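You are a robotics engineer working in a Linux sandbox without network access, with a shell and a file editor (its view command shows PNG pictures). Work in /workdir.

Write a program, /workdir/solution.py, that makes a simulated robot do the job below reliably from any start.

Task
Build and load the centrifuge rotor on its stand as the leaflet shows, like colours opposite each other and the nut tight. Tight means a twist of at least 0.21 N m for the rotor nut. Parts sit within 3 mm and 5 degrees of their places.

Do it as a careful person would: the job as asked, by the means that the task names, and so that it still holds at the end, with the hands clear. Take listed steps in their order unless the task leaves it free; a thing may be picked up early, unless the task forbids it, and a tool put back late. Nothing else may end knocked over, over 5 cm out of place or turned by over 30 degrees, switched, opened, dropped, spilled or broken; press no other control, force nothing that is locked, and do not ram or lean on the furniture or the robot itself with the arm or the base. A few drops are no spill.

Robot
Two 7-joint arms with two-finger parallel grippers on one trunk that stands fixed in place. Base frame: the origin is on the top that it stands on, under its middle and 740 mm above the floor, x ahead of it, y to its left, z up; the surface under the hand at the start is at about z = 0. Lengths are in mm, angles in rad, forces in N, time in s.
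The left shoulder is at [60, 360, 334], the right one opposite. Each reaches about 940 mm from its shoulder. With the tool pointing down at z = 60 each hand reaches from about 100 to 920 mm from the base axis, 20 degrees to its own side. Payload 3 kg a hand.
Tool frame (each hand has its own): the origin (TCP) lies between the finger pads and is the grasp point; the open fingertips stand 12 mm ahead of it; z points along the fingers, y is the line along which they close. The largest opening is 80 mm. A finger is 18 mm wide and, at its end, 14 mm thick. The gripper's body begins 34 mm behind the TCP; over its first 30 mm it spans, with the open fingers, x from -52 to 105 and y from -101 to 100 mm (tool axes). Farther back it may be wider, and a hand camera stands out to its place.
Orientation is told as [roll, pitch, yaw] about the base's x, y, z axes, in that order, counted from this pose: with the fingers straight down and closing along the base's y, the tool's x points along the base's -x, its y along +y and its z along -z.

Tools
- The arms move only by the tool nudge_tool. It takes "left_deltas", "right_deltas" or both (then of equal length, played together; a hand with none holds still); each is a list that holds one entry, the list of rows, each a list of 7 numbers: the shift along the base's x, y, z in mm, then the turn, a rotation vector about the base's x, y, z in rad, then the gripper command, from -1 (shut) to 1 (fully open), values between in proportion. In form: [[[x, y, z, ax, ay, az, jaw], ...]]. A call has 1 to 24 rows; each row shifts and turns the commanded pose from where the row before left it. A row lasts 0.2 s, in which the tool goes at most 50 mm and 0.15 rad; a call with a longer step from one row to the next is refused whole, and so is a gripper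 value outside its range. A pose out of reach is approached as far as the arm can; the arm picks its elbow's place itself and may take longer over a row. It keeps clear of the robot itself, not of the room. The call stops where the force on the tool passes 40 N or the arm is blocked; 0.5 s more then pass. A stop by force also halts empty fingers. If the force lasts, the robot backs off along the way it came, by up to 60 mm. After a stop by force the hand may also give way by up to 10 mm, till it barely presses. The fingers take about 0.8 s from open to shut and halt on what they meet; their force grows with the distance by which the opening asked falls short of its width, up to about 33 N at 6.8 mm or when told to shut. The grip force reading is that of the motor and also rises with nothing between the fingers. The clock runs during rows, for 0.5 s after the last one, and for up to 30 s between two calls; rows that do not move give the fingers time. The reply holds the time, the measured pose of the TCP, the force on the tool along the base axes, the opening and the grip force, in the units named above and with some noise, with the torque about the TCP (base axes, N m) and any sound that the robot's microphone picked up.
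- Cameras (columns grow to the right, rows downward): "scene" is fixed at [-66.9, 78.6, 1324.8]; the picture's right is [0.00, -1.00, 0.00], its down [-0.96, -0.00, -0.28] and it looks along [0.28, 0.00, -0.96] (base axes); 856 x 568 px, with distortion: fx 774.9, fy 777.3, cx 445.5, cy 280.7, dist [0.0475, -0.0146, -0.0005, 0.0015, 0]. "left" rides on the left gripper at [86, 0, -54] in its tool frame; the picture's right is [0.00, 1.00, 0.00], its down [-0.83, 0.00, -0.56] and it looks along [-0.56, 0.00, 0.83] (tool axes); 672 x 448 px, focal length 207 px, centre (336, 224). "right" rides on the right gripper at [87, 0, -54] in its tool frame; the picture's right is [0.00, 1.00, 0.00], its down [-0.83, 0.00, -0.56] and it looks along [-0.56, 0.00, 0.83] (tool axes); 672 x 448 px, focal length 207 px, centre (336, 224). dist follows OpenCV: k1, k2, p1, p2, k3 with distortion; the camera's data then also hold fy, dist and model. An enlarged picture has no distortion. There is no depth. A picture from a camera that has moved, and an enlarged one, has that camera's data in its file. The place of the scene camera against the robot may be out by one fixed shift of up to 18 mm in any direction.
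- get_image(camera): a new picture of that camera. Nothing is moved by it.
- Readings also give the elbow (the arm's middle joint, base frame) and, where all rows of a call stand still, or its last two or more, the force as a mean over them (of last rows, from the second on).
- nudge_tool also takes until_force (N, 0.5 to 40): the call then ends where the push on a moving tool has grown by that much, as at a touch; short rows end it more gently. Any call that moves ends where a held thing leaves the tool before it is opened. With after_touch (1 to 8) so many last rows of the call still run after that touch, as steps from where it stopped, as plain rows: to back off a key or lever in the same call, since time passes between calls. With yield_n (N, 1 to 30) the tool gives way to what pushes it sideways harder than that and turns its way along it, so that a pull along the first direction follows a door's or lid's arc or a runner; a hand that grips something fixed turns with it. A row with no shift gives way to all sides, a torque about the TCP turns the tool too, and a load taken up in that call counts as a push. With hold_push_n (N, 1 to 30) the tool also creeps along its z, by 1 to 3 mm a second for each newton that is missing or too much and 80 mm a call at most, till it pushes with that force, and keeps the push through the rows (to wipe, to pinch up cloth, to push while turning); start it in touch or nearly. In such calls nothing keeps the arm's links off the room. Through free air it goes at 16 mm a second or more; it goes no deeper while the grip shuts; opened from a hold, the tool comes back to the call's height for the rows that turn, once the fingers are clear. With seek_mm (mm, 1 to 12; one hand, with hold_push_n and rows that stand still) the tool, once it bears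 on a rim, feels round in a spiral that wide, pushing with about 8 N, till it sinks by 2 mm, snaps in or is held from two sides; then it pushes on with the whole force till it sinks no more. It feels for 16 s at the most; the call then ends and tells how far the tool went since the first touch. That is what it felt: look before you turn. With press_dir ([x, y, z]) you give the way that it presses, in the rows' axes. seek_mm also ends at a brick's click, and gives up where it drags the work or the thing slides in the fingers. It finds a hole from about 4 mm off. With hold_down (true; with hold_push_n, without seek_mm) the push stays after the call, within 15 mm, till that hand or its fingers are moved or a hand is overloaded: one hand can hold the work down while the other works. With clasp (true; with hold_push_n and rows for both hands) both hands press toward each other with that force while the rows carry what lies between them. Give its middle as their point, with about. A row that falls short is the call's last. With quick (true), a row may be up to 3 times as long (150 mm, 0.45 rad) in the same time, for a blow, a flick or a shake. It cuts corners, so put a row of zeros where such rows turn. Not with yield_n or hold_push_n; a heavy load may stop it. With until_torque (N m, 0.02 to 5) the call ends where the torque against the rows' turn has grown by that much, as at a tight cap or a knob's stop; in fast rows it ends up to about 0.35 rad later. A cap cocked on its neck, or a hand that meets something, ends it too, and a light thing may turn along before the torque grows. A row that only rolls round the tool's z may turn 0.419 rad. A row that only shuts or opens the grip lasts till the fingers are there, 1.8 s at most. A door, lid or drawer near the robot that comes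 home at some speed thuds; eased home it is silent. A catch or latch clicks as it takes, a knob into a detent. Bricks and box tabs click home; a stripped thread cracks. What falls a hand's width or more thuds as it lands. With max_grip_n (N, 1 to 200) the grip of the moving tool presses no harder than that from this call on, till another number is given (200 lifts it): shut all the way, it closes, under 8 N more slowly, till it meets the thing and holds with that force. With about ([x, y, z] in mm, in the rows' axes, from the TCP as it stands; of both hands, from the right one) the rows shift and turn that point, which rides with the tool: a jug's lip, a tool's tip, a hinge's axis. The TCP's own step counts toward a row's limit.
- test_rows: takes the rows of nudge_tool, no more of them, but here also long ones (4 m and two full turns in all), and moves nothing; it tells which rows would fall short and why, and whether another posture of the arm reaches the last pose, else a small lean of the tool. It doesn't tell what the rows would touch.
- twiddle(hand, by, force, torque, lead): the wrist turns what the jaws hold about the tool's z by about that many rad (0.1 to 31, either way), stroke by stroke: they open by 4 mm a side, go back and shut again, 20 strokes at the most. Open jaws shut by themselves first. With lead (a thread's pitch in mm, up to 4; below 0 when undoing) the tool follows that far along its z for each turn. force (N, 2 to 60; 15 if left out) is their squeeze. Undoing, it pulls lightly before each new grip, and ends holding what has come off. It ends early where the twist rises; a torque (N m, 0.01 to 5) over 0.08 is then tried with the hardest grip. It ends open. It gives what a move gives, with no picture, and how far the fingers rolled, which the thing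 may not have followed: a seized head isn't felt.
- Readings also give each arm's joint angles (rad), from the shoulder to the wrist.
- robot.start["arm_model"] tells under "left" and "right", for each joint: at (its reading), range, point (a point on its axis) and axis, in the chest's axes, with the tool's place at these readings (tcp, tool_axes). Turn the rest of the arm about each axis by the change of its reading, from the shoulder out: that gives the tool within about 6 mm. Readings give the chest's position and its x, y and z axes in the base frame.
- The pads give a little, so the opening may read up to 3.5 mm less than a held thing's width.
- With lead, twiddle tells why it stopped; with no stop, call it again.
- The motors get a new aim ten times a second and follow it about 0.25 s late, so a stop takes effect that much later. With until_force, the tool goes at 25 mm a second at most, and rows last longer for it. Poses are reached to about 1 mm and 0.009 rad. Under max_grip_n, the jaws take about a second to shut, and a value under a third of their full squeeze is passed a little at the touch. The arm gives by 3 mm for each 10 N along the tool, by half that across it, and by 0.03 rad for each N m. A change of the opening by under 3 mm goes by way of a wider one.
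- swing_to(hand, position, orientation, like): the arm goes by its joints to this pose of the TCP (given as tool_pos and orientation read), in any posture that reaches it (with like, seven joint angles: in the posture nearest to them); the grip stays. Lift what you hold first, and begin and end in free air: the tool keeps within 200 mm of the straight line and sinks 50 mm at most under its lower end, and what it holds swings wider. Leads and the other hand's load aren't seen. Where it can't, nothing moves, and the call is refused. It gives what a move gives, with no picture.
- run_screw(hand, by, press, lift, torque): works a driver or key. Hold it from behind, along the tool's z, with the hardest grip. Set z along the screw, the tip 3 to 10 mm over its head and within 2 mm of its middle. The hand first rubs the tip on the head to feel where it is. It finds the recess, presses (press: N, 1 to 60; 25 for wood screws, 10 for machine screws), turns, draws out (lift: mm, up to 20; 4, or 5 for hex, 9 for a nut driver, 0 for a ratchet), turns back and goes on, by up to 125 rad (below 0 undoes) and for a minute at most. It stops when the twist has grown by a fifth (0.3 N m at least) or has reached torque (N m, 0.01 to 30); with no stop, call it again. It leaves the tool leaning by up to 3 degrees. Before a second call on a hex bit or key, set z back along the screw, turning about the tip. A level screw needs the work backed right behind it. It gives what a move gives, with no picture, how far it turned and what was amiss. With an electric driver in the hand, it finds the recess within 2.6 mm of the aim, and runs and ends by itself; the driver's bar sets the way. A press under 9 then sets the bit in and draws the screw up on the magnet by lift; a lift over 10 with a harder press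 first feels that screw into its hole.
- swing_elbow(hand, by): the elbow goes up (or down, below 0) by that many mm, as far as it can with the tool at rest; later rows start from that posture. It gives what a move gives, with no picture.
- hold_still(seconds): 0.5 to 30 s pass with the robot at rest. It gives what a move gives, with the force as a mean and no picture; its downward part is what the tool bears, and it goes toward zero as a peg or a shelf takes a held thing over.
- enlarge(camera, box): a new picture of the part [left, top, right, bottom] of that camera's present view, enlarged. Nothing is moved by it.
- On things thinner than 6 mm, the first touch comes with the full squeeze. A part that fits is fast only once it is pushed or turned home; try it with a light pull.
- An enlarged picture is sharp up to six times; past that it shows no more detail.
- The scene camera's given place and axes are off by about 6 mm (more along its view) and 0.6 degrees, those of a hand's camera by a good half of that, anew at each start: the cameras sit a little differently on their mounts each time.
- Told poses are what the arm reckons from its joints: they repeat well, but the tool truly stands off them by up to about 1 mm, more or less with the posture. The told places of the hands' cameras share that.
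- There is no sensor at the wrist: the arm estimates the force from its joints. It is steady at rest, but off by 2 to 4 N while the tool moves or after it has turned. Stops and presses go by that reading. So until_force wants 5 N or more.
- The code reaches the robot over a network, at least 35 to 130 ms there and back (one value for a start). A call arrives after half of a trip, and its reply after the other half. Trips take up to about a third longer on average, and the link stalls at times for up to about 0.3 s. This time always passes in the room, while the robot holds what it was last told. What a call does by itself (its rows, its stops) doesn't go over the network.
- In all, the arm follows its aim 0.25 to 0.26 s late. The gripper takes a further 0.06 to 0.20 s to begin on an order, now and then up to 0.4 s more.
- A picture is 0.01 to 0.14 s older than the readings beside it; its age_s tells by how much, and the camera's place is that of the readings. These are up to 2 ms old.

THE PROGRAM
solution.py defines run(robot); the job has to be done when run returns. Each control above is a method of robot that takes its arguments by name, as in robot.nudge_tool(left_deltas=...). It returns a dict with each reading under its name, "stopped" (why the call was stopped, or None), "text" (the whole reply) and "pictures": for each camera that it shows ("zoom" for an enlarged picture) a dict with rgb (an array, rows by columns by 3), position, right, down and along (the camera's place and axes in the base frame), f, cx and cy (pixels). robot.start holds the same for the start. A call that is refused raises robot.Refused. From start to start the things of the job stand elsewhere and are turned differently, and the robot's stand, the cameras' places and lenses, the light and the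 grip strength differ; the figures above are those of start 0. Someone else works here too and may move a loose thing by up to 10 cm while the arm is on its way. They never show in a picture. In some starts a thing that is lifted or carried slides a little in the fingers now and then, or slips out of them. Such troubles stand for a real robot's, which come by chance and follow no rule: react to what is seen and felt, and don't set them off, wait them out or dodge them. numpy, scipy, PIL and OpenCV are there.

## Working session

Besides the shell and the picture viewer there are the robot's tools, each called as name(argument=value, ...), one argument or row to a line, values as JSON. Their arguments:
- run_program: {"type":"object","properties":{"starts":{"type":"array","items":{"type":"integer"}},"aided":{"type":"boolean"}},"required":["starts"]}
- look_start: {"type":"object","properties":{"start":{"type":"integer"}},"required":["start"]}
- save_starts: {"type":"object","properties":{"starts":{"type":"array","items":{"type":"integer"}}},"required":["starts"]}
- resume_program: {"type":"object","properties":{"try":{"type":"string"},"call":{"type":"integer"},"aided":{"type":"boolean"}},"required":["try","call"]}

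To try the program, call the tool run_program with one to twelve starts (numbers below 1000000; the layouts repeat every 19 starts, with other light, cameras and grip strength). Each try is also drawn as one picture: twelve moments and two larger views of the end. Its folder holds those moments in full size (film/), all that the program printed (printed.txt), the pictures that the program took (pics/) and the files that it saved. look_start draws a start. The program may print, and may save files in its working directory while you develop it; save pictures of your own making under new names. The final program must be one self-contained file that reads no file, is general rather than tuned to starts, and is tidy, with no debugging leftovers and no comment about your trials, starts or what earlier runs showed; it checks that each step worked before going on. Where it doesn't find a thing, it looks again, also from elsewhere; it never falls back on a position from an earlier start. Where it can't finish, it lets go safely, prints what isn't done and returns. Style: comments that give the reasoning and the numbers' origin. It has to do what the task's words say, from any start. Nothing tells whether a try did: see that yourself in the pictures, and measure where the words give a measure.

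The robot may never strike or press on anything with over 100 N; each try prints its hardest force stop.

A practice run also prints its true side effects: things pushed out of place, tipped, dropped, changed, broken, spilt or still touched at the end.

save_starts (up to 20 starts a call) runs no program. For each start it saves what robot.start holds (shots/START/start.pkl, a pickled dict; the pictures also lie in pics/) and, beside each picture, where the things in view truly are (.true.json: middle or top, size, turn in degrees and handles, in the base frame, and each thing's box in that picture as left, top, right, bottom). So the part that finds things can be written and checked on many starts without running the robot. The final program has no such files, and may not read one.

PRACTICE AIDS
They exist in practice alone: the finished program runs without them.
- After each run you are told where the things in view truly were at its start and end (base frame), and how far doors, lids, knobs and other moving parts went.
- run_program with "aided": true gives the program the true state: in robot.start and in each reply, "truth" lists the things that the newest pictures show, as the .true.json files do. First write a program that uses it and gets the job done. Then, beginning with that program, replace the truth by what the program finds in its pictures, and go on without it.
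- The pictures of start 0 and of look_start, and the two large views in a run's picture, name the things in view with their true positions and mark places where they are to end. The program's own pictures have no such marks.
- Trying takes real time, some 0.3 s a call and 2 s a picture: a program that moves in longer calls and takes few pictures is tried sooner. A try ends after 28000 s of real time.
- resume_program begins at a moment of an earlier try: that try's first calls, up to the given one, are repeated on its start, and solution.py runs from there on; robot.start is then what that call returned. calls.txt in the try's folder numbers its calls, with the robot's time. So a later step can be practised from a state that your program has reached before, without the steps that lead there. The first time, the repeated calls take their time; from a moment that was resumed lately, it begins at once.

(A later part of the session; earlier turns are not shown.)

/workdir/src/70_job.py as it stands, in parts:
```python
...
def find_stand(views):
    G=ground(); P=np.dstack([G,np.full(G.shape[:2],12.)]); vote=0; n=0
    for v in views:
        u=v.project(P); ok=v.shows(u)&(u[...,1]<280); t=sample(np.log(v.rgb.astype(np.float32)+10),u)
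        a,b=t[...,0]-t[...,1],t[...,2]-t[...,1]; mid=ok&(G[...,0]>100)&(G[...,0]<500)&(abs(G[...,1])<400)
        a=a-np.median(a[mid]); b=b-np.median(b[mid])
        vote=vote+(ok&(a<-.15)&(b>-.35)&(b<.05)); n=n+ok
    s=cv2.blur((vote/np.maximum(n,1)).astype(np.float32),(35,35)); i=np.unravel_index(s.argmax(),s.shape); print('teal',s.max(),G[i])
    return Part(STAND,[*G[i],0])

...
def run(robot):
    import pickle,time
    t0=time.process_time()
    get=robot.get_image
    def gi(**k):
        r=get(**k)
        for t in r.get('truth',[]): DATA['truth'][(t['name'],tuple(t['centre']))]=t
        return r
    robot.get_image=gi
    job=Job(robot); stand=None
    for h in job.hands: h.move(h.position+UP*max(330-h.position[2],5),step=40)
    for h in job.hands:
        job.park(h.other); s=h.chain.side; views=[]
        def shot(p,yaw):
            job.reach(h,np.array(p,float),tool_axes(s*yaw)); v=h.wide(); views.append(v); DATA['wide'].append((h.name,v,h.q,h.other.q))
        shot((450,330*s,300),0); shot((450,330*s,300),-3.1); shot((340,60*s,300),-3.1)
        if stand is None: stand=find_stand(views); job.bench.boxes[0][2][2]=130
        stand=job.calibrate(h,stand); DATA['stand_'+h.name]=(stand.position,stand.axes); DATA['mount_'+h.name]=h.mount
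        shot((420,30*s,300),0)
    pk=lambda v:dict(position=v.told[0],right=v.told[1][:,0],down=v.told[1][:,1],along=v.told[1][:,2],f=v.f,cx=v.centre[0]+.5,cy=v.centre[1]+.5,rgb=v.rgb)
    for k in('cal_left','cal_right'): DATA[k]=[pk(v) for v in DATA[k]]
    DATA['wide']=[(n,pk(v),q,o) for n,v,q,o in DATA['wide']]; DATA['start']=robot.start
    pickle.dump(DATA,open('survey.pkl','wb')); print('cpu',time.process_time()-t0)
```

run_program(
  starts=[19,21,22,23,24,25,26,27,28],
  aided=true,
)

```text
start 19: the program ran to its end; ended at 77 s after 60 calls; force stops 0; side effects: none; picture: runs/013_start19/film.png
truly, at the start (base frame, mm): rotor yoke middle [301.0, 298.0, 14.0], turned -114.0 degrees; clamp washer middle [525.0, 400.0, 4.0], turned -90.0 degrees; rotor bucket middle [402.0, -32.0, 43.0], turned -156.0 degrees; tube adapter middle [284.0, -57.0, 23.0], turned 170.0 degrees; rotor bucket middle [436.0, -189.0, 43.0], turned 171.0 degrees; tube adapter middle [158.0, -174.0, 23.0], turned -143.0 degrees; rotor bucket middle [520.0, -190.0, 43.0], turned -103.0 degrees; tube adapter middle [492.0, 7.0, 23.0], turned -15.0 degrees; rotor bucket middle [129.0, -62.0, 43.0], turned -133.0 degrees; tube adapter middle [250.0, 15.0, 23.0], turned 54.0 degrees; purple-capped tube middle [482.0, 286.0, 64.0], turned -74.0 degrees; purple-capped tube middle [468.0, 332.0, 64.0], turned -74.0 degrees; rotor nut middle [476.0, 180.0, 8.0], turned 93.0 degrees; tube stand middle [475.0, 309.0, 33.0], turned -74.0 degrees; leaflet middle [638.0, 100.0, 133.0], turned -92.0 degrees; carton of wipes middle [645.0, -290.0, 38.0], turned -90.0 degrees
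truly, at the end (base frame, mm): rotor yoke middle [301.0, 298.0, 14.0], turned -114.0 degrees; clamp washer middle [525.0, 400.0, 4.0], turned -90.0 degrees; rotor bucket middle [402.0, -32.0, 43.0], turned -156.0 degrees; tube adapter middle [284.0, -57.0, 23.0], turned 170.0 degrees; rotor bucket middle [436.0, -189.0, 43.0], turned 171.0 degrees; tube adapter middle [158.0, -174.0, 23.0], turned -143.0 degrees; rotor bucket middle [520.0, -190.0, 43.0], turned -103.0 degrees; tube adapter middle [492.0, 7.0, 23.0], turned -15.0 degrees; rotor bucket middle [129.0, -62.0, 43.0], turned -133.0 degrees; tube adapter middle [250.0, 15.0, 23.0], turned 54.0 degrees; purple-capped tube middle [482.0, 286.0, 64.0], turned -74.0 degrees; purple-capped tube middle [468.0, 332.0, 64.0], turned -74.0 degrees; rotor nut middle [476.0, 180.0, 8.0], turned 93.0 degrees; rotor stand middle [365.0, 90.0, 73.0], turned -90.0 degrees; leaflet middle [638.0, 100.0, 133.0], turned -92.0 degrees; carton of seals middle [530.0, -295.0, 20.0], turned -90.0 degrees
teal 0.5159184 [368.  96.]
left like 0.82 [ 0.   -0.09  0.13] [ 0.0011 -0.0071 -0.0048] [368.36  92.4    0.  ] 0.0001 0.27
left like 0.78 [-0.01  0.18 -0.05] [ 0.002  -0.0036 -0.0088] [368.65  91.76   0.  ] 0.0054 0.39
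left like 0.77 [-0.55  2.88  1.58] [ 0.0013 -0.0027 -0.0098] [365.28  91.31   0.  ] 0.0067 0.46
left like 0.78 [-0.1   2.89  1.35] [ 0.0019 -0.0052 -0.0061] [365.48  91.35   0.  ] 0.0024 0.47
left like 0.77 [0.33 2.92 1.31] [ 0.0022 -0.0083 -0.0013] [365.44  91.4    0.  ] -0.0037 0.43
left like 0.81 [0.08 2.77 1.21] [ 0.0015 -0.007  -0.0024] [365.44  91.41   0.  ] -0.0024 0.43
right like 0.74 [ 0.    2.12 -3.08] [-0.0028  0.001   0.0007] [365.61  89.26   0.  ] 0.0017 0.31
right like 0.69 [ 0.12  1.73 -3.51] [-0.0021  0.0005  0.001 ] [366.31  89.08   0.  ] 0.001 0.35
right like 0.74 [-1.01  1.93 -3.7 ] [-0.0017  0.0004  0.0017] [366.56  90.18   0.  ] 0.0002 0.34
right like 0.67 [-0.75  2.03 -3.82] [-0.0018  0.0003  0.0018] [366.35  90.     0.  ] -0.0006 0.37
right like 0.78 [-0.52  2.01 -3.9 ] [-0.002  -0.0003  0.0024] [366.23  89.91   0.  ] -0.0011 0.38
right like 0.71 [-0.57  1.97 -4.19] [-0.0023  0.0001  0.0023] [366.24  89.85   0.  ] -0.001 0.37
cpu 9.241965217

start 21: the program ran to its end; ended at 71 s after 60 calls; force stops 0; side effects: none; picture: runs/013_start21/film.png
truly, at the start (base frame, mm): rotor yoke middle [364.0, 285.0, 14.0], turned -93.0 degrees; clamp washer middle [208.0, 220.0, 4.0], turned 56.0 degrees; rotor bucket middle [220.0, 54.0, 43.0], turned -122.0 degrees; tube adapter middle [182.0, -93.0, 23.0], turned 56.0 degrees; rotor bucket middle [174.0, -183.0, 43.0], turned 119.0 degrees; tube adapter middle [433.0, -205.0, 23.0], turned 89.0 degrees; rotor bucket middle [298.0, -297.0, 43.0], turned 118.0 degrees; tube adapter middle [472.0, -136.0, 23.0], turned 107.0 degrees; rotor bucket middle [356.0, -159.0, 43.0], turned -98.0 degrees; tube adapter middle [318.0, -88.0, 23.0], turned -83.0 degrees; purple-capped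 tube middle [420.0, 412.0, 64.0], turned -95.0 degrees; purple-capped tube middle [423.0, 460.0, 64.0], turned -95.0 degrees; rotor nut middle [287.0, 419.0, 8.0], turned 34.0 degrees; leaflet middle [616.0, 99.0, 133.0], turned -92.0 degrees; carton of wipes middle [645.0, -290.0, 38.0], turned -90.0 degrees; tube stand middle [421.0, 436.0, 33.0], turned -95.0 degrees
truly, at the end (base frame, mm): rotor yoke middle [364.0, 285.0, 14.0], turned -93.0 degrees; clamp washer middle [208.0, 220.0, 4.0], turned 56.0 degrees; rotor bucket middle [220.0, 54.0, 43.0], turned -122.0 degrees; tube adapter middle [182.0, -93.0, 23.0], turned 56.0 degrees; rotor bucket middle [174.0, -183.0, 43.0], turned 119.0 degrees; tube adapter middle [433.0, -205.0, 23.0], turned 89.0 degrees; rotor bucket middle [298.0, -297.0, 43.0], turned 118.0 degrees; tube adapter middle [472.0, -136.0, 23.0], turned 107.0 degrees; rotor bucket middle [356.0, -159.0, 43.0], turned -98.0 degrees; tube adapter middle [318.0, -88.0, 23.0], turned -83.0 degrees; purple-capped tube middle [420.0, 412.0, 64.0], turned -95.0 degrees; purple-capped tube middle [423.0, 460.0, 64.0], turned -95.0 degrees; rotor nut middle [287.0, 419.0, 8.0], turned 34.0 degrees; rotor stand middle [365.0, 90.0, 73.0], turned -90.0 degrees; leaflet middle [616.0, 99.0, 133.0], turned -92.0 degrees; carton of seals middle [530.0, -295.0, 20.0], turned -90.0 degrees
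teal 0.51210886 [368.  88.]
left like 0.80 [-0.   -4.    5.86] [0.0034 0.0025 0.0017] [362.49  88.21   0.  ] -0.0004 0.31
left like 0.74 [ 0.08 -4.18  6.35] [ 0.004   0.0168 -0.0188] [363.3   85.83   0.  ] 0.0239 0.49
left like 0.72 [-2.62 -5.67  5.52] [ 0.0036  0.0194 -0.0244] [364.3   88.51   0.  ] 0.0302 0.53
left like 0.76 [-1.53 -5.79  5.36] [ 0.0038  0.0127 -0.0149] [364.51  88.58   0.  ] 0.0188 0.46
left like 0.74 [-1.39 -5.72  5.36] [ 0.0043  0.0118 -0.0136] [364.54  88.6    0.  ] 0.0172 0.42
left like 0.80 [ 0.15 -5.75  5.4 ] [0.0042 0.0019 0.0022] [364.58  88.58   0.  ] -0.0016 0.41
right like 0.78 [-0.01  1.99 -2.93] [0.0061 0.0016 0.0011] [364.75  90.59   0.  ] 0.0003 0.35
right like 0.72 [-0.61  1.46 -3.84] [ 0.0092 -0.0028  0.01  ] [366.82  91.11   0.  ] -0.0101 0.41
right like 0.76 [ 0.85  3.28 -3.04] [ 0.0087 -0.0023  0.0099] [364.33  90.1    0.  ] -0.0098 0.4
right like 0.73 [ 0.11  3.24 -3.25] [0.0084 0.0033 0.0022] [364.29  89.96   0.  ] -0.0003 0.37
right like 0.78 [-0.13  3.29 -3.34] [ 0.0086  0.005  -0.0004] [364.28  89.94   0.  ] 0.0033 0.35
right like 0.73 [ 0.53  3.14 -3.65] [0.0077 0.0008 0.0064] [364.29  89.89   0.  ] -0.0048 0.33
cpu 8.316346277000001

start 22: the program ran to its end; ended at 77 s after 62 calls; force stops 0; side effects: none; picture: runs/013_start22/film.png
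truly, at the start (base frame, mm): rotor yoke middle [329.0, 177.0, 14.0], turned -92.0 degrees; clamp washer middle [320.0, 381.0, 4.0], turned -27.0 degrees; rotor bucket middle [462.0, -155.0, 43.0], turned 177.0 degrees; tube adapter middle [472.0, -2.0, 23.0], turned -106.0 degrees; rotor bucket middle [373.0, -177.0, 43.0], turned -155.0 degrees; tube adapter middle [256.0, -100.0, 23.0], turned -93.0 degrees; rotor bucket middle [371.0, -427.0, 43.0], turned 42.0 degrees; tube adapter middle [185.0, 37.0, 23.0], turned 153.0 degrees; rotor bucket middle [305.0, -291.0, 43.0], turned -124.0 degrees; tube adapter middle [113.0, -56.0, 23.0], turned -9.0 degrees; purple-capped tube middle [478.0, 265.0, 64.0], turned -76.0 degrees; purple-capped tube middle [467.0, 311.0, 64.0], turned -76.0 degrees; rotor nut middle [98.0, 170.0, 8.0], turned -102.0 degrees; leaflet middle [615.0, -59.0, 133.0], turned -90.0 degrees; carton of seals middle [530.0, -395.0, 20.0], turned -90.0 degrees; carton of wipes middle [645.0, -390.0, 38.0], turned -90.0 degrees
truly, at the end (base frame, mm): rotor yoke middle [329.0, 177.0, 14.0], turned -92.0 degrees; clamp washer middle [320.0, 381.0, 4.0], turned -27.0 degrees; rotor bucket middle [462.0, -155.0, 43.0], turned 177.0 degrees; tube adapter middle [472.0, -2.0, 23.0], turned -106.0 degrees; rotor bucket middle [373.0, -177.0, 43.0], turned -155.0 degrees; tube adapter middle [256.0, -100.0, 23.0], turned -93.0 degrees; rotor bucket middle [371.0, -427.0, 43.0], turned 42.0 degrees; tube adapter middle [185.0, 37.0, 23.0], turned 153.0 degrees; rotor bucket middle [305.0, -291.0, 43.0], turned -124.0 degrees; tube adapter middle [113.0, -56.0, 23.0], turned -9.0 degrees; purple-capped tube middle [478.0, 265.0, 64.0], turned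 -76.0 degrees; purple-capped tube middle [467.0, 311.0, 64.0], turned -76.0 degrees; rotor nut middle [98.0, 170.0, 8.0], turned -102.0 degrees; rotor stand middle [365.0, -10.0, 73.0], turned -90.0 degrees; leaflet middle [615.0, -59.0, 133.0], turned -90.0 degrees; tube stand middle [473.0, 288.0, 33.0], turned -76.0 degrees
teal 0.51619047 [364.  -4.]
left like 0.74 [-0.   -0.77  1.12] [0.0052 0.0024 0.0017] [364.6  -8.9   0. ] -0.0018 0.36
left like 0.66 [-1.99 -0.47  1.02] [0.0053 0.0029 0.0028] [363.96  -7.3    0.  ] -0.0032 0.48
left like 0.67 [-0.32 -0.35  0.9 ] [0.0046 0.0038 0.0013] [364.15  -9.1    0.  ] -0.0014 0.54
left like 0.71 [-0.3  -0.37  0.6 ] [ 0.005   0.0044 -0.0007] [364.37  -9.08   0.  ] 0.0009 0.51
left like 0.65 [ 0.27 -0.26  0.55] [0.0054 0.0003 0.0054] [364.29  -9.05   0.  ] -0.0065 0.48
left like 0.74 [-0.14 -0.35  0.27] [0.0048 0.0028 0.0013] [364.32  -8.99   0.  ] -0.0019 0.48
right like 0.76 [ 0.01 -2.11  3.09] [-0.0012  0.0009  0.0006] [366.53  -9.95   0.  ] 0.0033 0.41
right like 0.69 [ 0.06 -2.81  2.35] [-0.0004  0.0049 -0.0064] [367.55 -10.74   0.  ] 0.0115 0.47
right like 0.71 [-1.06 -0.8   3.32] [ 0.0001  0.0049 -0.0064] [365.71  -9.12   0.  ] 0.0108 0.43
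right like 0.68 [-0.77 -0.8   3.2 ] [-0.0001  0.0046 -0.0061] [365.58  -9.35   0.  ] 0.0107 0.4
right like 0.77 [-0.36 -0.82  3.14] [-0.0001  0.0024 -0.0036] [365.54  -9.39   0.  ] 0.0081 0.38
right like 0.71 [ 0.23 -0.92  2.94] [-0.0007 -0.0013  0.0014] [365.54  -9.41   0.  ] 0.0016 0.38
cpu 8.958582928

start 23: the program ran to its end; ended at 75 s after 60 calls; force stops 0; side effects: none; picture: runs/013_start23/film.png
truly, at the start (base frame, mm): rotor yoke middle [309.0, 219.0, 14.0], turned 179.0 degrees; clamp washer middle [446.0, 192.0, 4.0], turned -14.0 degrees; rotor bucket middle [279.0, -128.0, 43.0], turned 115.0 degrees; tube adapter middle [211.0, -181.0, 23.0], turned 74.0 degrees; rotor bucket middle [286.0, -265.0, 43.0], turned -139.0 degrees; tube adapter middle [166.0, -117.0, 23.0], turned -173.0 degrees; rotor bucket middle [446.0, -258.0, 43.0], turned -45.0 degrees; tube adapter middle [494.0, 90.0, 23.0], turned 33.0 degrees; rotor bucket middle [218.0, -37.0, 43.0], turned -85.0 degrees; tube adapter middle [177.0, 98.0, 23.0], turned -28.0 degrees; purple-capped tube middle [484.0, 285.0, 64.0], turned -77.0 degrees; purple-capped tube middle [473.0, 332.0, 64.0], turned -77.0 degrees; rotor nut middle [356.0, 378.0, 8.0], turned -162.0 degrees; leaflet middle [639.0, 40.0, 133.0], turned -90.0 degrees; tube stand middle [478.0, 308.0, 33.0], turned -77.0 degrees; carton of wipes middle [645.0, -340.0, 38.0], turned -90.0 degrees
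truly, at the end (base frame, mm): rotor yoke middle [309.0, 219.0, 14.0], turned 179.0 degrees; clamp washer middle [446.0, 192.0, 4.0], turned -14.0 degrees; rotor bucket middle [279.0, -128.0, 43.0], turned 115.0 degrees; tube adapter middle [211.0, -181.0, 23.0], turned 74.0 degrees; rotor bucket middle [286.0, -265.0, 43.0], turned -139.0 degrees; tube adapter middle [166.0, -117.0, 23.0], turned -173.0 degrees; rotor bucket middle [446.0, -258.0, 43.0], turned -45.0 degrees; tube adapter middle [494.0, 90.0, 23.0], turned 33.0 degrees; rotor bucket middle [218.0, -37.0, 43.0], turned -85.0 degrees; tube adapter middle [177.0, 98.0, 23.0], turned -28.0 degrees; purple-capped tube middle [484.0, 285.0, 64.0], turned -77.0 degrees; purple-capped tube middle [473.0, 332.0, 64.0], turned -77.0 degrees; rotor nut middle [356.0, 378.0, 8.0], turned -162.0 degrees; rotor stand middle [365.0, 40.0, 73.0], turned -90.0 degrees; leaflet middle [639.0, 40.0, 133.0], turned -90.0 degrees; carton of seals middle [530.0, -345.0, 20.0], turned -90.0 degrees
teal 0.509932 [368.  44.]
left like 0.78 [ 0.    0.94 -1.4 ] [0.0024 0.0002 0.0001] [361.42  40.17   0.  ] 0.0007 0.41
left like 0.74 [-0.35  1.28 -1.5 ] [0.0032 0.0001 0.0006] [361.32  40.52   0.  ] 0.0001 0.47
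left like 0.74 [ 1.8  -1.16 -3.22] [ 0.0032  0.0006 -0.0005] [364.73  39.08   0.  ] 0.0019 0.47
left like 0.74 [ 2.4  -0.95 -3.24] [ 0.0043 -0.0022  0.0041] [364.88  38.97   0.  ] -0.0034 0.42
left like 0.68 [ 2.96 -0.94 -3.38] [ 0.0046 -0.0063  0.011 ] [364.86  39.06   0.  ] -0.0113 0.47
left like 0.77 [ 2.21 -0.97 -3.38] [ 0.0046 -0.0019  0.0047] [364.87  39.08   0.  ] -0.0036 0.46
right like 0.67 [-0.    0.71 -1.04] [ 0.0044 -0.0012 -0.0008] [364.35  34.66   0.  ] 0.005 0.38
right like 0.61 [ 0.31  1.   -1.04] [ 0.0061  0.0033 -0.0072] [364.4  33.6   0. ] 0.0129 0.43
right like 0.66 [-6.57  2.32 -0.53] [ 0.0064  0.0023 -0.005 ] [364.69  40.73   0.  ] 0.0103 0.38
right like 0.62 [-2.42  2.08 -0.81] [ 0.0068 -0.0229  0.0328] [364.88  40.35   0.  ] -0.035 0.39
right like 0.71 [-2.43  2.   -0.96] [ 0.0066 -0.0224  0.0316] [364.86  40.28   0.  ] -0.0334 0.36
right like 0.59 [-5.34  1.93 -1.2 ] [ 0.0059 -0.0034  0.0041] [364.81  40.21   0.  ] 0.0002 0.37
cpu 8.892059964

start 24: the program ran to its end; ended at 74 s after 61 calls; force stops 0; side effects: none; picture: runs/013_start24/film.png
truly, at the start (base frame, mm): rotor yoke middle [233.0, 341.0, 14.0], turned 17.0 degrees; clamp washer middle [363.0, 183.0, 4.0], turned 68.0 degrees; rotor bucket middle [233.0, -201.0, 43.0], turned -10.0 degrees; tube adapter middle [314.0, -269.0, 23.0], turned -98.0 degrees; rotor bucket middle [489.0, -16.0, 43.0], turned 55.0 degrees; tube adapter middle [390.0, -152.0, 23.0], turned -102.0 degrees; rotor bucket middle [468.0, -177.0, 43.0], turned 172.0 degrees; tube adapter middle [246.0, -270.0, 23.0], turned 132.0 degrees; rotor bucket middle [359.0, -398.0, 43.0], turned -129.0 degrees; tube adapter middle [276.0, 125.0, 23.0], turned 126.0 degrees;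 purple-capped tube middle [413.0, 267.0, 64.0], turned -102.0 degrees; purple-capped tube middle [422.0, 314.0, 64.0], turned -102.0 degrees; rotor nut middle [161.0, 13.0, 8.0], turned 65.0 degrees; tube stand middle [417.0, 290.0, 33.0], turned -102.0 degrees; leaflet middle [642.0, -5.0, 133.0], turned -89.0 degrees; carton of spares middle [645.0, 440.0, 30.0], turned -90.0 degrees
truly, at the end (base frame, mm): rotor yoke middle [233.0, 341.0, 14.0], turned 17.0 degrees; clamp washer middle [363.0, 183.0, 4.0], turned 68.0 degrees; rotor bucket middle [233.0, -201.0, 43.0], turned -10.0 degrees; tube adapter middle [314.0, -269.0, 23.0], turned -98.0 degrees; rotor bucket middle [489.0, -16.0, 43.0], turned 55.0 degrees; tube adapter middle [390.0, -152.0, 23.0], turned -102.0 degrees; rotor bucket middle [468.0, -177.0, 43.0], turned 172.0 degrees; tube adapter middle [246.0, -270.0, 23.0], turned 132.0 degrees; rotor bucket middle [359.0, -398.0, 43.0], turned -129.0 degrees; tube adapter middle [276.0, 125.0, 23.0], turned 126.0 degrees; purple-capped tube middle [413.0, 267.0, 64.0], turned -102.0 degrees; purple-capped tube middle [422.0, 314.0, 64.0], turned -102.0 degrees; rotor nut middle [161.0, 13.0, 8.0], turned 65.0 degrees; rotor stand middle [365.0, -10.0, 73.0], turned -90.0 degrees; leaflet middle [642.0, -5.0, 133.0], turned -89.0 degrees; tube stand middle [417.0, 290.0, 33.0], turned -102.0 degrees
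teal 0.5077551 [368.  -4.]
left like 0.75 [ 0.    0.57 -0.83] [ 0.0022 -0.0033 -0.0023] [364.55  -5.22   0.  ] 0.0034 0.36
left like 0.70 [-1.35  0.8  -0.87] [ 0.0003 -0.0029 -0.0035] [363.33  -4.19   0.  ] 0.0048 0.38
left like 0.72 [ 3.3   0.49 -1.94] [ 0.0005 -0.0025 -0.0037] [365.13  -8.6    0.  ] 0.0047 0.47
left like 0.74 [ 3.79  0.8  -1.93] [ 0.0014 -0.0058  0.0025] [365.06  -8.66   0.  ] -0.0018 0.44
left like 0.67 [ 4.3   0.83 -1.97] [ 0.0013 -0.0101  0.0101] [364.89  -8.58   0.  ] -0.0106 0.47
left like 0.73 [ 3.07  0.71 -2.  ] [ 0.0009 -0.0026  0.0003] [364.92  -8.6    0.  ] 0.0013 0.47
right like 0.76 [-0.   -1.07  1.59] [-0.0021  0.0047  0.0032] [366.23  -7.82   0.  ] -0.0036 0.41
right like 0.71 [-0.56 -0.47  1.86] [ 0.0002  0.0058 -0.0002] [366.41  -7.25   0.  ] 0.0 0.45
right like 0.74 [ 0.68 -0.04  1.71] [ 0.0004  0.0073 -0.0018] [365.73  -8.62   0.  ] 0.0019 0.43
right like 0.69 [ 0.1  -0.12  1.51] [ 0.0006  0.0117 -0.0081] [365.82  -8.79   0.  ] 0.0096 0.42
right like 0.78 [-0.   -0.16  1.44] [ 0.0004  0.0132 -0.011 ] [365.73  -8.87   0.  ] 0.0136 0.39
right like 0.74 [ 1.06 -0.3   1.15] [-0.0004  0.0064 -0.0011] [365.72  -8.91   0.  ] 0.0014 0.4
cpu 8.702240191

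start 25: the program ran to its end; ended at 71 s after 60 calls; force stops 0; side effects: none; picture: runs/013_start25/film.png
truly, at the start (base frame, mm): rotor yoke middle [348.0, 273.0, 14.0], turned -89.0 degrees; clamp washer middle [360.0, 466.0, 4.0], turned 88.0 degrees; rotor bucket middle [380.0, -76.0, 43.0], turned 20.0 degrees; tube adapter middle [226.0, 90.0, 23.0], turned -155.0 degrees; rotor bucket middle [408.0, -223.0, 43.0], turned -140.0 degrees; tube adapter middle [501.0, 68.0, 23.0], turned 133.0 degrees; rotor bucket middle [252.0, -224.0, 43.0], turned -17.0 degrees; tube adapter middle [304.0, -134.0, 23.0], turned 29.0 degrees; rotor bucket middle [460.0, -52.0, 43.0], turned 40.0 degrees; tube adapter middle [226.0, -7.0, 23.0], turned -166.0 degrees; purple-capped tube middle [520.0, 372.0, 64.0], turned -91.0 degrees; purple-capped tube middle [520.0, 420.0, 64.0], turned -91.0 degrees; rotor nut middle [132.0, 87.0, 8.0], turned 55.0 degrees; tube stand middle [520.0, 396.0, 33.0], turned -91.0 degrees; carton of wipes middle [645.0, -290.0, 38.0], turned -90.0 degrees; leaflet middle [642.0, 95.0, 133.0], turned -90.0 degrees
truly, at the end (base frame, mm): rotor yoke middle [348.0, 273.0, 14.0], turned -89.0 degrees; clamp washer middle [360.0, 466.0, 4.0], turned 88.0 degrees; rotor bucket middle [380.0, -76.0, 43.0], turned 20.0 degrees; tube adapter middle [226.0, 90.0, 23.0], turned -155.0 degrees; rotor bucket middle [408.0, -223.0, 43.0], turned -140.0 degrees; tube adapter middle [501.0, 68.0, 23.0], turned 133.0 degrees; rotor bucket middle [252.0, -224.0, 43.0], turned -17.0 degrees; tube adapter middle [304.0, -134.0, 23.0], turned 29.0 degrees; rotor bucket middle [460.0, -52.0, 43.0], turned 40.0 degrees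; tube adapter middle [226.0, -7.0, 23.0], turned -166.0 degrees; purple-capped tube middle [520.0, 372.0, 64.0], turned -91.0 degrees; purple-capped tube middle [520.0, 420.0, 64.0], turned -91.0 degrees; rotor nut middle [132.0, 87.0, 8.0], turned 55.0 degrees; rotor stand middle [365.0, 90.0, 73.0], turned -90.0 degrees; leaflet middle [642.0, 95.0, 133.0], turned -90.0 degrees; carton of seals middle [530.0, -295.0, 20.0], turned -90.0 degrees
teal 0.51782316 [372.  92.]
left like 0.72 [ 0.   -2.19  3.23] [-0.0016 -0.0005 -0.0004] [369.7   92.72   0.  ] 0.0057 0.34
left like 0.67 [ 0.43 -1.61  2.9 ] [-0.0013  0.0057 -0.0057] [369.82  90.98   0.  ] 0.0126 0.63
left like 0.69 [0.92 1.64 5.1 ] [-0.0019  0.0055 -0.0058] [365.94  89.58   0.  ] 0.0127 0.57
left like 0.71 [0.07 1.84 5.08] [-0.0013  0.0124 -0.0157] [366.03  89.33   0.  ] 0.0252 0.52
left like 0.64 [-0.08  1.87  5.03] [-0.0014  0.0131 -0.0166] [365.95  89.34   0.  ] 0.0259 0.47
left like 0.75 [1.8  1.58 4.75] [-0.0029  0.0002  0.0026] [365.95  89.48   0.  ] 0.0029 0.47
right like 0.75 [-0.01 -0.94  1.39] [-0.0003 -0.0013 -0.0009] [365.95  87.33   0.  ] 0.0048 0.38
right like 0.69 [ 0.23 -1.41  0.92] [-0.0011 -0.0066  0.0089] [366.35  87.64   0.  ] -0.0069 0.41
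right like 0.73 [-0.95  0.26  1.52] [-0.0009 -0.0074  0.01  ] [364.91  89.32   0.  ] -0.0081 0.37
right like 0.68 [-0.8   0.29  1.34] [-0.001  -0.0074  0.0105] [364.84  89.17   0.  ] -0.0088 0.38
right like 0.75 [-1.19  0.34  1.21] [-0.0009 -0.0044  0.0061] [364.75  89.13   0.  ] -0.0029 0.38
right like 0.71 [-1.22  0.26  0.98] [-0.0016 -0.0041  0.0055] [364.75  89.12   0.  ] -0.0024 0.37
cpu 8.643509375

start 26: the program ran to its end; ended at 74 s after 61 calls; force stops 0; side effects: none; picture: runs/013_start26/film.png
truly, at the start (base frame, mm): rotor yoke middle [345.0, 291.0, 14.0], turned 176.0 degrees; clamp washer middle [104.0, 165.0, 4.0], turned 165.0 degrees; rotor bucket middle [480.0, -89.0, 43.0], turned -21.0 degrees; tube adapter middle [274.0, -263.0, 23.0], turned -134.0 degrees; rotor bucket middle [354.0, -366.0, 43.0], turned -49.0 degrees; tube adapter middle [202.0, 34.0, 23.0], turned -111.0 degrees; rotor bucket middle [151.0, -243.0, 43.0], turned 74.0 degrees; tube adapter middle [433.0, -331.0, 23.0], turned 72.0 degrees; rotor bucket middle [290.0, -188.0, 43.0], turned 137.0 degrees; tube adapter middle [417.0, -260.0, 23.0], turned -9.0 degrees; purple-capped tube middle [479.0, 277.0, 64.0], turned -92.0 degrees; purple-capped tube middle [481.0, 325.0, 64.0], turned -92.0 degrees; rotor nut middle [546.0, 244.0, 8.0], turned -121.0 degrees; leaflet middle [641.0, -23.0, 133.0], turned -92.0 degrees; carton of seals middle [530.0, -395.0, 20.0], turned -90.0 degrees; tube stand middle [480.0, 301.0, 33.0], turned -92.0 degrees
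truly, at the end (base frame, mm): rotor yoke middle [345.0, 291.0, 14.0], turned 176.0 degrees; clamp washer middle [104.0, 165.0, 4.0], turned 165.0 degrees; rotor bucket middle [480.0, -89.0, 43.0], turned -21.0 degrees; tube adapter middle [274.0, -263.0, 23.0], turned -134.0 degrees; rotor bucket middle [354.0, -366.0, 43.0], turned -49.0 degrees; tube adapter middle [202.0, 34.0, 23.0], turned -111.0 degrees; rotor bucket middle [151.0, -243.0, 43.0], turned 74.0 degrees; tube adapter middle [433.0, -331.0, 23.0], turned 72.0 degrees; rotor bucket middle [290.0, -188.0, 43.0], turned 137.0 degrees; tube adapter middle [417.0, -260.0, 23.0], turned -9.0 degrees; purple-capped tube middle [479.0, 277.0, 64.0], turned -92.0 degrees; purple-capped tube middle [481.0, 325.0, 64.0], turned -92.0 degrees; rotor nut middle [546.0, 244.0, 8.0], turned -121.0 degrees; rotor stand middle [365.0, -10.0, 73.0], turned -90.0 degrees; leaflet middle [641.0, -23.0, 133.0], turned -92.0 degrees; tube stand middle [480.0, 301.0, 33.0], turned -92.0 degrees
teal 0.49986395 [364.   0.]
left like 0.77 [-0.    0.57 -0.83] [ 0.0035 -0.0009 -0.0006] [363.39 -10.23   0.  ] 0.0011 0.31
left like 0.71 [-0.13  1.08 -0.85] [ 0.0035  0.0007 -0.0011] [362.94 -10.68   0.  ] 0.0021 0.39
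left like 0.71 [-1.83  0.13 -1.81] [ 0.0021  0.0027 -0.0037] [363.52  -9.14   0.  ] 0.0057 0.47
left like 0.76 [-1.69  0.16 -2.1 ] [ 0.0025  0.0038 -0.0055] [363.83  -9.37   0.  ] 0.0081 0.45
left like 0.67 [-1.63  0.22 -2.35] [ 0.0026  0.0041 -0.0063] [363.95  -9.41   0.  ] 0.0091 0.42
left like 0.73 [-0.97 -0.16 -2.61] [ 0.0009 -0.0005  0.0018] [363.92  -9.42   0.  ] -0.0002 0.4
right like 0.72 [-0.   -1.93  2.83] [ 0.0005 -0.0026 -0.0018] [367.71 -11.4    0.  ] -0.0075 0.37
right like 0.69 [-0.04 -1.79  2.65] [ 0.002   0.0056 -0.0153] [367.89 -12.5    0.  ] 0.0087 0.45
right like 0.69 [-2.92  1.31  4.49] [ 0.002   0.0039 -0.0134] [365.09  -8.57   0.  ] 0.0055 0.39
right like 0.65 [-3.1   1.3   4.41] [ 0.0014  0.0071 -0.0184] [364.84  -8.79   0.  ] 0.0121 0.38
right like 0.78 [-3.16  1.28  4.35] [ 0.001   0.0076 -0.0192] [364.81  -8.78   0.  ] 0.0137 0.36
right like 0.68 [-1.91  0.95  4.02] [-0.0006 -0.0005 -0.0079] [364.81  -8.78   0.  ] -0.0002 0.37
cpu 9.056594105

start 27: the program ran to its end; ended at 75 s after 61 calls; force stops 0; side effects: none; picture: runs/013_start27/film.png
truly, at the start (base frame, mm): rotor yoke middle [213.0, 330.0, 14.0], turned 2.0 degrees; clamp washer middle [316.0, -247.0, 4.0], turned -72.0 degrees; rotor bucket middle [228.0, -310.0, 43.0], turned 100.0 degrees; tube adapter middle [87.0, -141.0, 23.0], turned 119.0 degrees; rotor bucket middle [446.0, -160.0, 43.0], turned -171.0 degrees; tube adapter middle [220.0, 85.0, 23.0], turned 172.0 degrees; rotor bucket middle [425.0, -312.0, 43.0], turned 40.0 degrees; tube adapter middle [201.0, -163.0, 23.0], turned 13.0 degrees; rotor bucket middle [284.0, -161.0, 43.0], turned -101.0 degrees; tube adapter middle [495.0, -79.0, 23.0], turned 11.0 degrees; purple-capped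 tube middle [365.0, 195.0, 64.0], turned -92.0 degrees; purple-capped tube middle [367.0, 243.0, 64.0], turned -92.0 degrees; rotor nut middle [545.0, 259.0, 8.0], turned 63.0 degrees; leaflet middle [646.0, -19.0, 133.0], turned -91.0 degrees; tube stand middle [366.0, 219.0, 33.0], turned -92.0 degrees; rotor stand middle [365.0, -10.0, 73.0], turned -90.0 degrees
truly, at the end (base frame, mm): rotor yoke middle [213.0, 330.0, 14.0], turned 2.0 degrees; clamp washer middle [316.0, -247.0, 4.0], turned -72.0 degrees; rotor bucket middle [228.0, -310.0, 43.0], turned 100.0 degrees; tube adapter middle [87.0, -141.0, 23.0], turned 119.0 degrees; rotor bucket middle [446.0, -160.0, 43.0], turned -171.0 degrees; tube adapter middle [220.0, 85.0, 23.0], turned 172.0 degrees; rotor bucket middle [425.0, -312.0, 43.0], turned 40.0 degrees; tube adapter middle [201.0, -163.0, 23.0], turned 13.0 degrees; rotor bucket middle [284.0, -161.0, 43.0], turned -101.0 degrees; tube adapter middle [495.0, -79.0, 23.0], turned 11.0 degrees; purple-capped tube middle [365.0, 195.0, 64.0], turned -92.0 degrees; purple-capped tube middle [367.0, 243.0, 64.0], turned -92.0 degrees; rotor nut middle [545.0, 259.0, 8.0], turned 63.0 degrees; rotor stand middle [365.0, -10.0, 73.0], turned -90.0 degrees; leaflet middle [646.0, -19.0, 133.0], turned -91.0 degrees; tube stand middle [366.0, 219.0, 33.0], turned -92.0 degrees
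teal 0.49605444 [372.   0.]
left like 0.78 [ 0.   -0.2   0.29] [ 0.0054 -0.0016 -0.0011] [362.36 -12.13   0.  ] 0.0033 0.52
left like 0.74 [-1.24  1.13  0.91] [ 0.0042  0.0085 -0.0143] [360.75 -13.28   0.  ] 0.0191 0.53
left like 0.75 [-3.84 -3.56 -2.55] [ 0.0042  0.0091 -0.0161] [365.77  -9.45   0.  ] 0.022 0.49
left like 0.78 [-3.28 -3.35 -2.75] [ 0.0054  0.0077 -0.015 ] [366.07  -9.65   0.  ] 0.0206 0.47
left like 0.73 [-3.14 -3.23 -2.87] [ 0.0061  0.0066 -0.014 ] [366.05  -9.58   0.  ] 0.019 0.48
left like 0.77 [-1.49 -3.34 -3.27] [ 0.006  -0.0038  0.001 ] [366.1   -9.45   0.  ] 0.0008 0.53
right like 0.65 [-0.    0.38 -0.56] [0.001  0.0024 0.0016] [367.51 -12.61   0.  ] 0.0016 0.45
right like 0.63 [-0.21  0.07 -1.  ] [0.001  0.0027 0.0007] [368.01 -12.5    0.  ] 0.0025 0.46
right like 0.60 [-1.79  3.2   0.74] [0.0017 0.0003 0.0034] [365.08  -9.75   0.  ] -0.0017 0.43
right like 0.58 [-0.71  3.11  0.54] [ 0.0013 -0.0045  0.0099] [364.95 -10.06   0.  ] -0.0093 0.45
right like 0.70 [-0.65  3.02  0.46] [ 0.0011 -0.0045  0.0095] [364.94 -10.12   0.  ] -0.0086 0.42
right like 0.59 [-1.33  2.83  0.24] [0.0001 0.0002 0.0021] [364.93 -10.16   0.  ] 0.0003 0.44
cpu 8.554481974

start 28: the program ran to its end; ended at 76 s after 60 calls; force stops 0; side effects: none; picture: runs/013_start28/film.png
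truly, at the start (base frame, mm): rotor yoke middle [336.0, 291.0, 14.0], turned -104.0 degrees; clamp washer middle [498.0, 126.0, 4.0], turned 68.0 degrees; rotor bucket middle [423.0, -159.0, 43.0], turned -55.0 degrees; tube adapter middle [139.0, -105.0, 23.0], turned 71.0 degrees; rotor bucket middle [321.0, -106.0, 43.0], turned -92.0 degrees; tube adapter middle [248.0, -39.0, 23.0], turned -65.0 degrees; rotor bucket middle [375.0, -279.0, 43.0], turned -21.0 degrees; tube adapter middle [339.0, -177.0, 23.0], turned -148.0 degrees; rotor bucket middle [97.0, -1.0, 43.0], turned 57.0 degrees; tube adapter middle [163.0, 100.0, 23.0], turned -143.0 degrees; purple-capped tube middle [485.0, 293.0, 64.0], turned -110.0 degrees; purple-capped tube middle [502.0, 338.0, 64.0], turned -110.0 degrees; rotor nut middle [248.0, 28.0, 8.0], turned -122.0 degrees; tube stand middle [494.0, 316.0, 33.0], turned -110.0 degrees; carton of wipes middle [645.0, -290.0, 38.0], turned -90.0 degrees; leaflet middle [645.0, 77.0, 133.0], turned -89.0 degrees
truly, at the end (base frame, mm): rotor yoke middle [336.0, 291.0, 14.0], turned -104.0 degrees; clamp washer middle [498.0, 126.0, 4.0], turned 68.0 degrees; rotor bucket middle [423.0, -159.0, 43.0], turned -55.0 degrees; tube adapter middle [139.0, -105.0, 23.0], turned 71.0 degrees; rotor bucket middle [321.0, -106.0, 43.0], turned -92.0 degrees; tube adapter middle [248.0, -39.0, 23.0], turned -65.0 degrees; rotor bucket middle [375.0, -279.0, 43.0], turned -21.0 degrees; tube adapter middle [339.0, -177.0, 23.0], turned -148.0 degrees; rotor bucket middle [97.0, -1.0, 43.0], turned 57.0 degrees; tube adapter middle [163.0, 100.0, 23.0], turned -143.0 degrees; purple-capped tube middle [485.0, 293.0, 64.0], turned -110.0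 degrees; purple-capped tube middle [502.0, 338.0, 64.0], turned -110.0 degrees; rotor nut middle [248.0, 28.0, 8.0], turned -122.0 degrees; rotor stand middle [365.0, 90.0, 73.0], turned -90.0 degrees; leaflet middle [645.0, 77.0, 133.0], turned -89.0 degrees; carton of seals middle [530.0, -295.0, 20.0], turned -90.0 degrees
teal 0.49741498 [368. 100.]
left like 0.79 [-0.01  2.41 -3.54] [ 0.0022 -0.0005 -0.0003] [366.42  89.41   0.  ] 0.0031 0.37
left like 0.76 [-0.43  2.34 -4.03] [ 0.0022  0.0116 -0.0168] [367.35  87.99   0.  ] 0.0229 0.49
left like 0.76 [-4.41  3.72 -3.17] [ 0.0012  0.0131 -0.0192] [364.63  91.15   0.  ] 0.0262 0.51
left like 0.78 [-3.67  3.72 -3.33] [ 0.0017  0.0083 -0.0123] [364.7   91.24   0.  ] 0.0179 0.45
left like 0.76 [-2.82  3.71 -3.43] [ 0.0022  0.0024 -0.004 ] [364.71  91.36   0.  ] 0.0077 0.46
left like 0.80 [-2.29  3.57 -3.56] [ 0.0017 -0.0013  0.0024] [364.7   91.38   0.  ] 0.0001 0.44
right like 0.79 [-0.    0.56 -0.83] [0.0012 0.0042 0.0028] [364.08  88.8    0.  ] -0.0083 0.38
right like 0.75 [ 0.08 -0.2  -1.52] [0.0012 0.0034 0.0067] [364.93  88.31   0.  ] -0.0121 0.46
right like 0.75 [-1.86 -0.23 -1.88] [0.0017 0.0019 0.0087] [365.72  90.36   0.  ] -0.0145 0.38
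right like 0.75 [-0.96 -0.09 -1.98] [ 0.0022 -0.003   0.0154] [365.66  90.25   0.  ] -0.0229 0.39
right like 0.80 [-0.79  0.01 -2.03] [ 0.0025 -0.0039  0.016 ] [365.66  90.26   0.  ] -0.0234 0.36
right like 0.74 [-3.15 -0.07 -2.21] [ 0.0019  0.0113 -0.0068] [365.66  90.22   0.  ] 0.0039 0.38
cpu 9.043913959
```

View /workdir/start0/pics/000_scene.png

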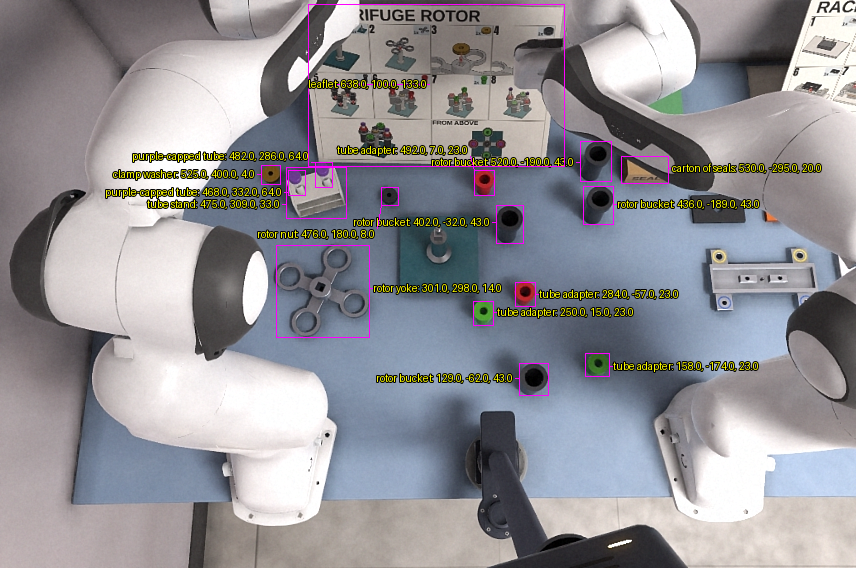

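```bash
cd /workdir; sed -i "/print(hand.name,'like/d" src/70_job.py; sed -i "s/; print('teal',s.max(),G\[i\])//; s/; print('cpu',time.process_time()-t0)//" src/70_job.py; cat src/*.py > solution.py; python3 -c "import solution"
```

```text
(no output)
```

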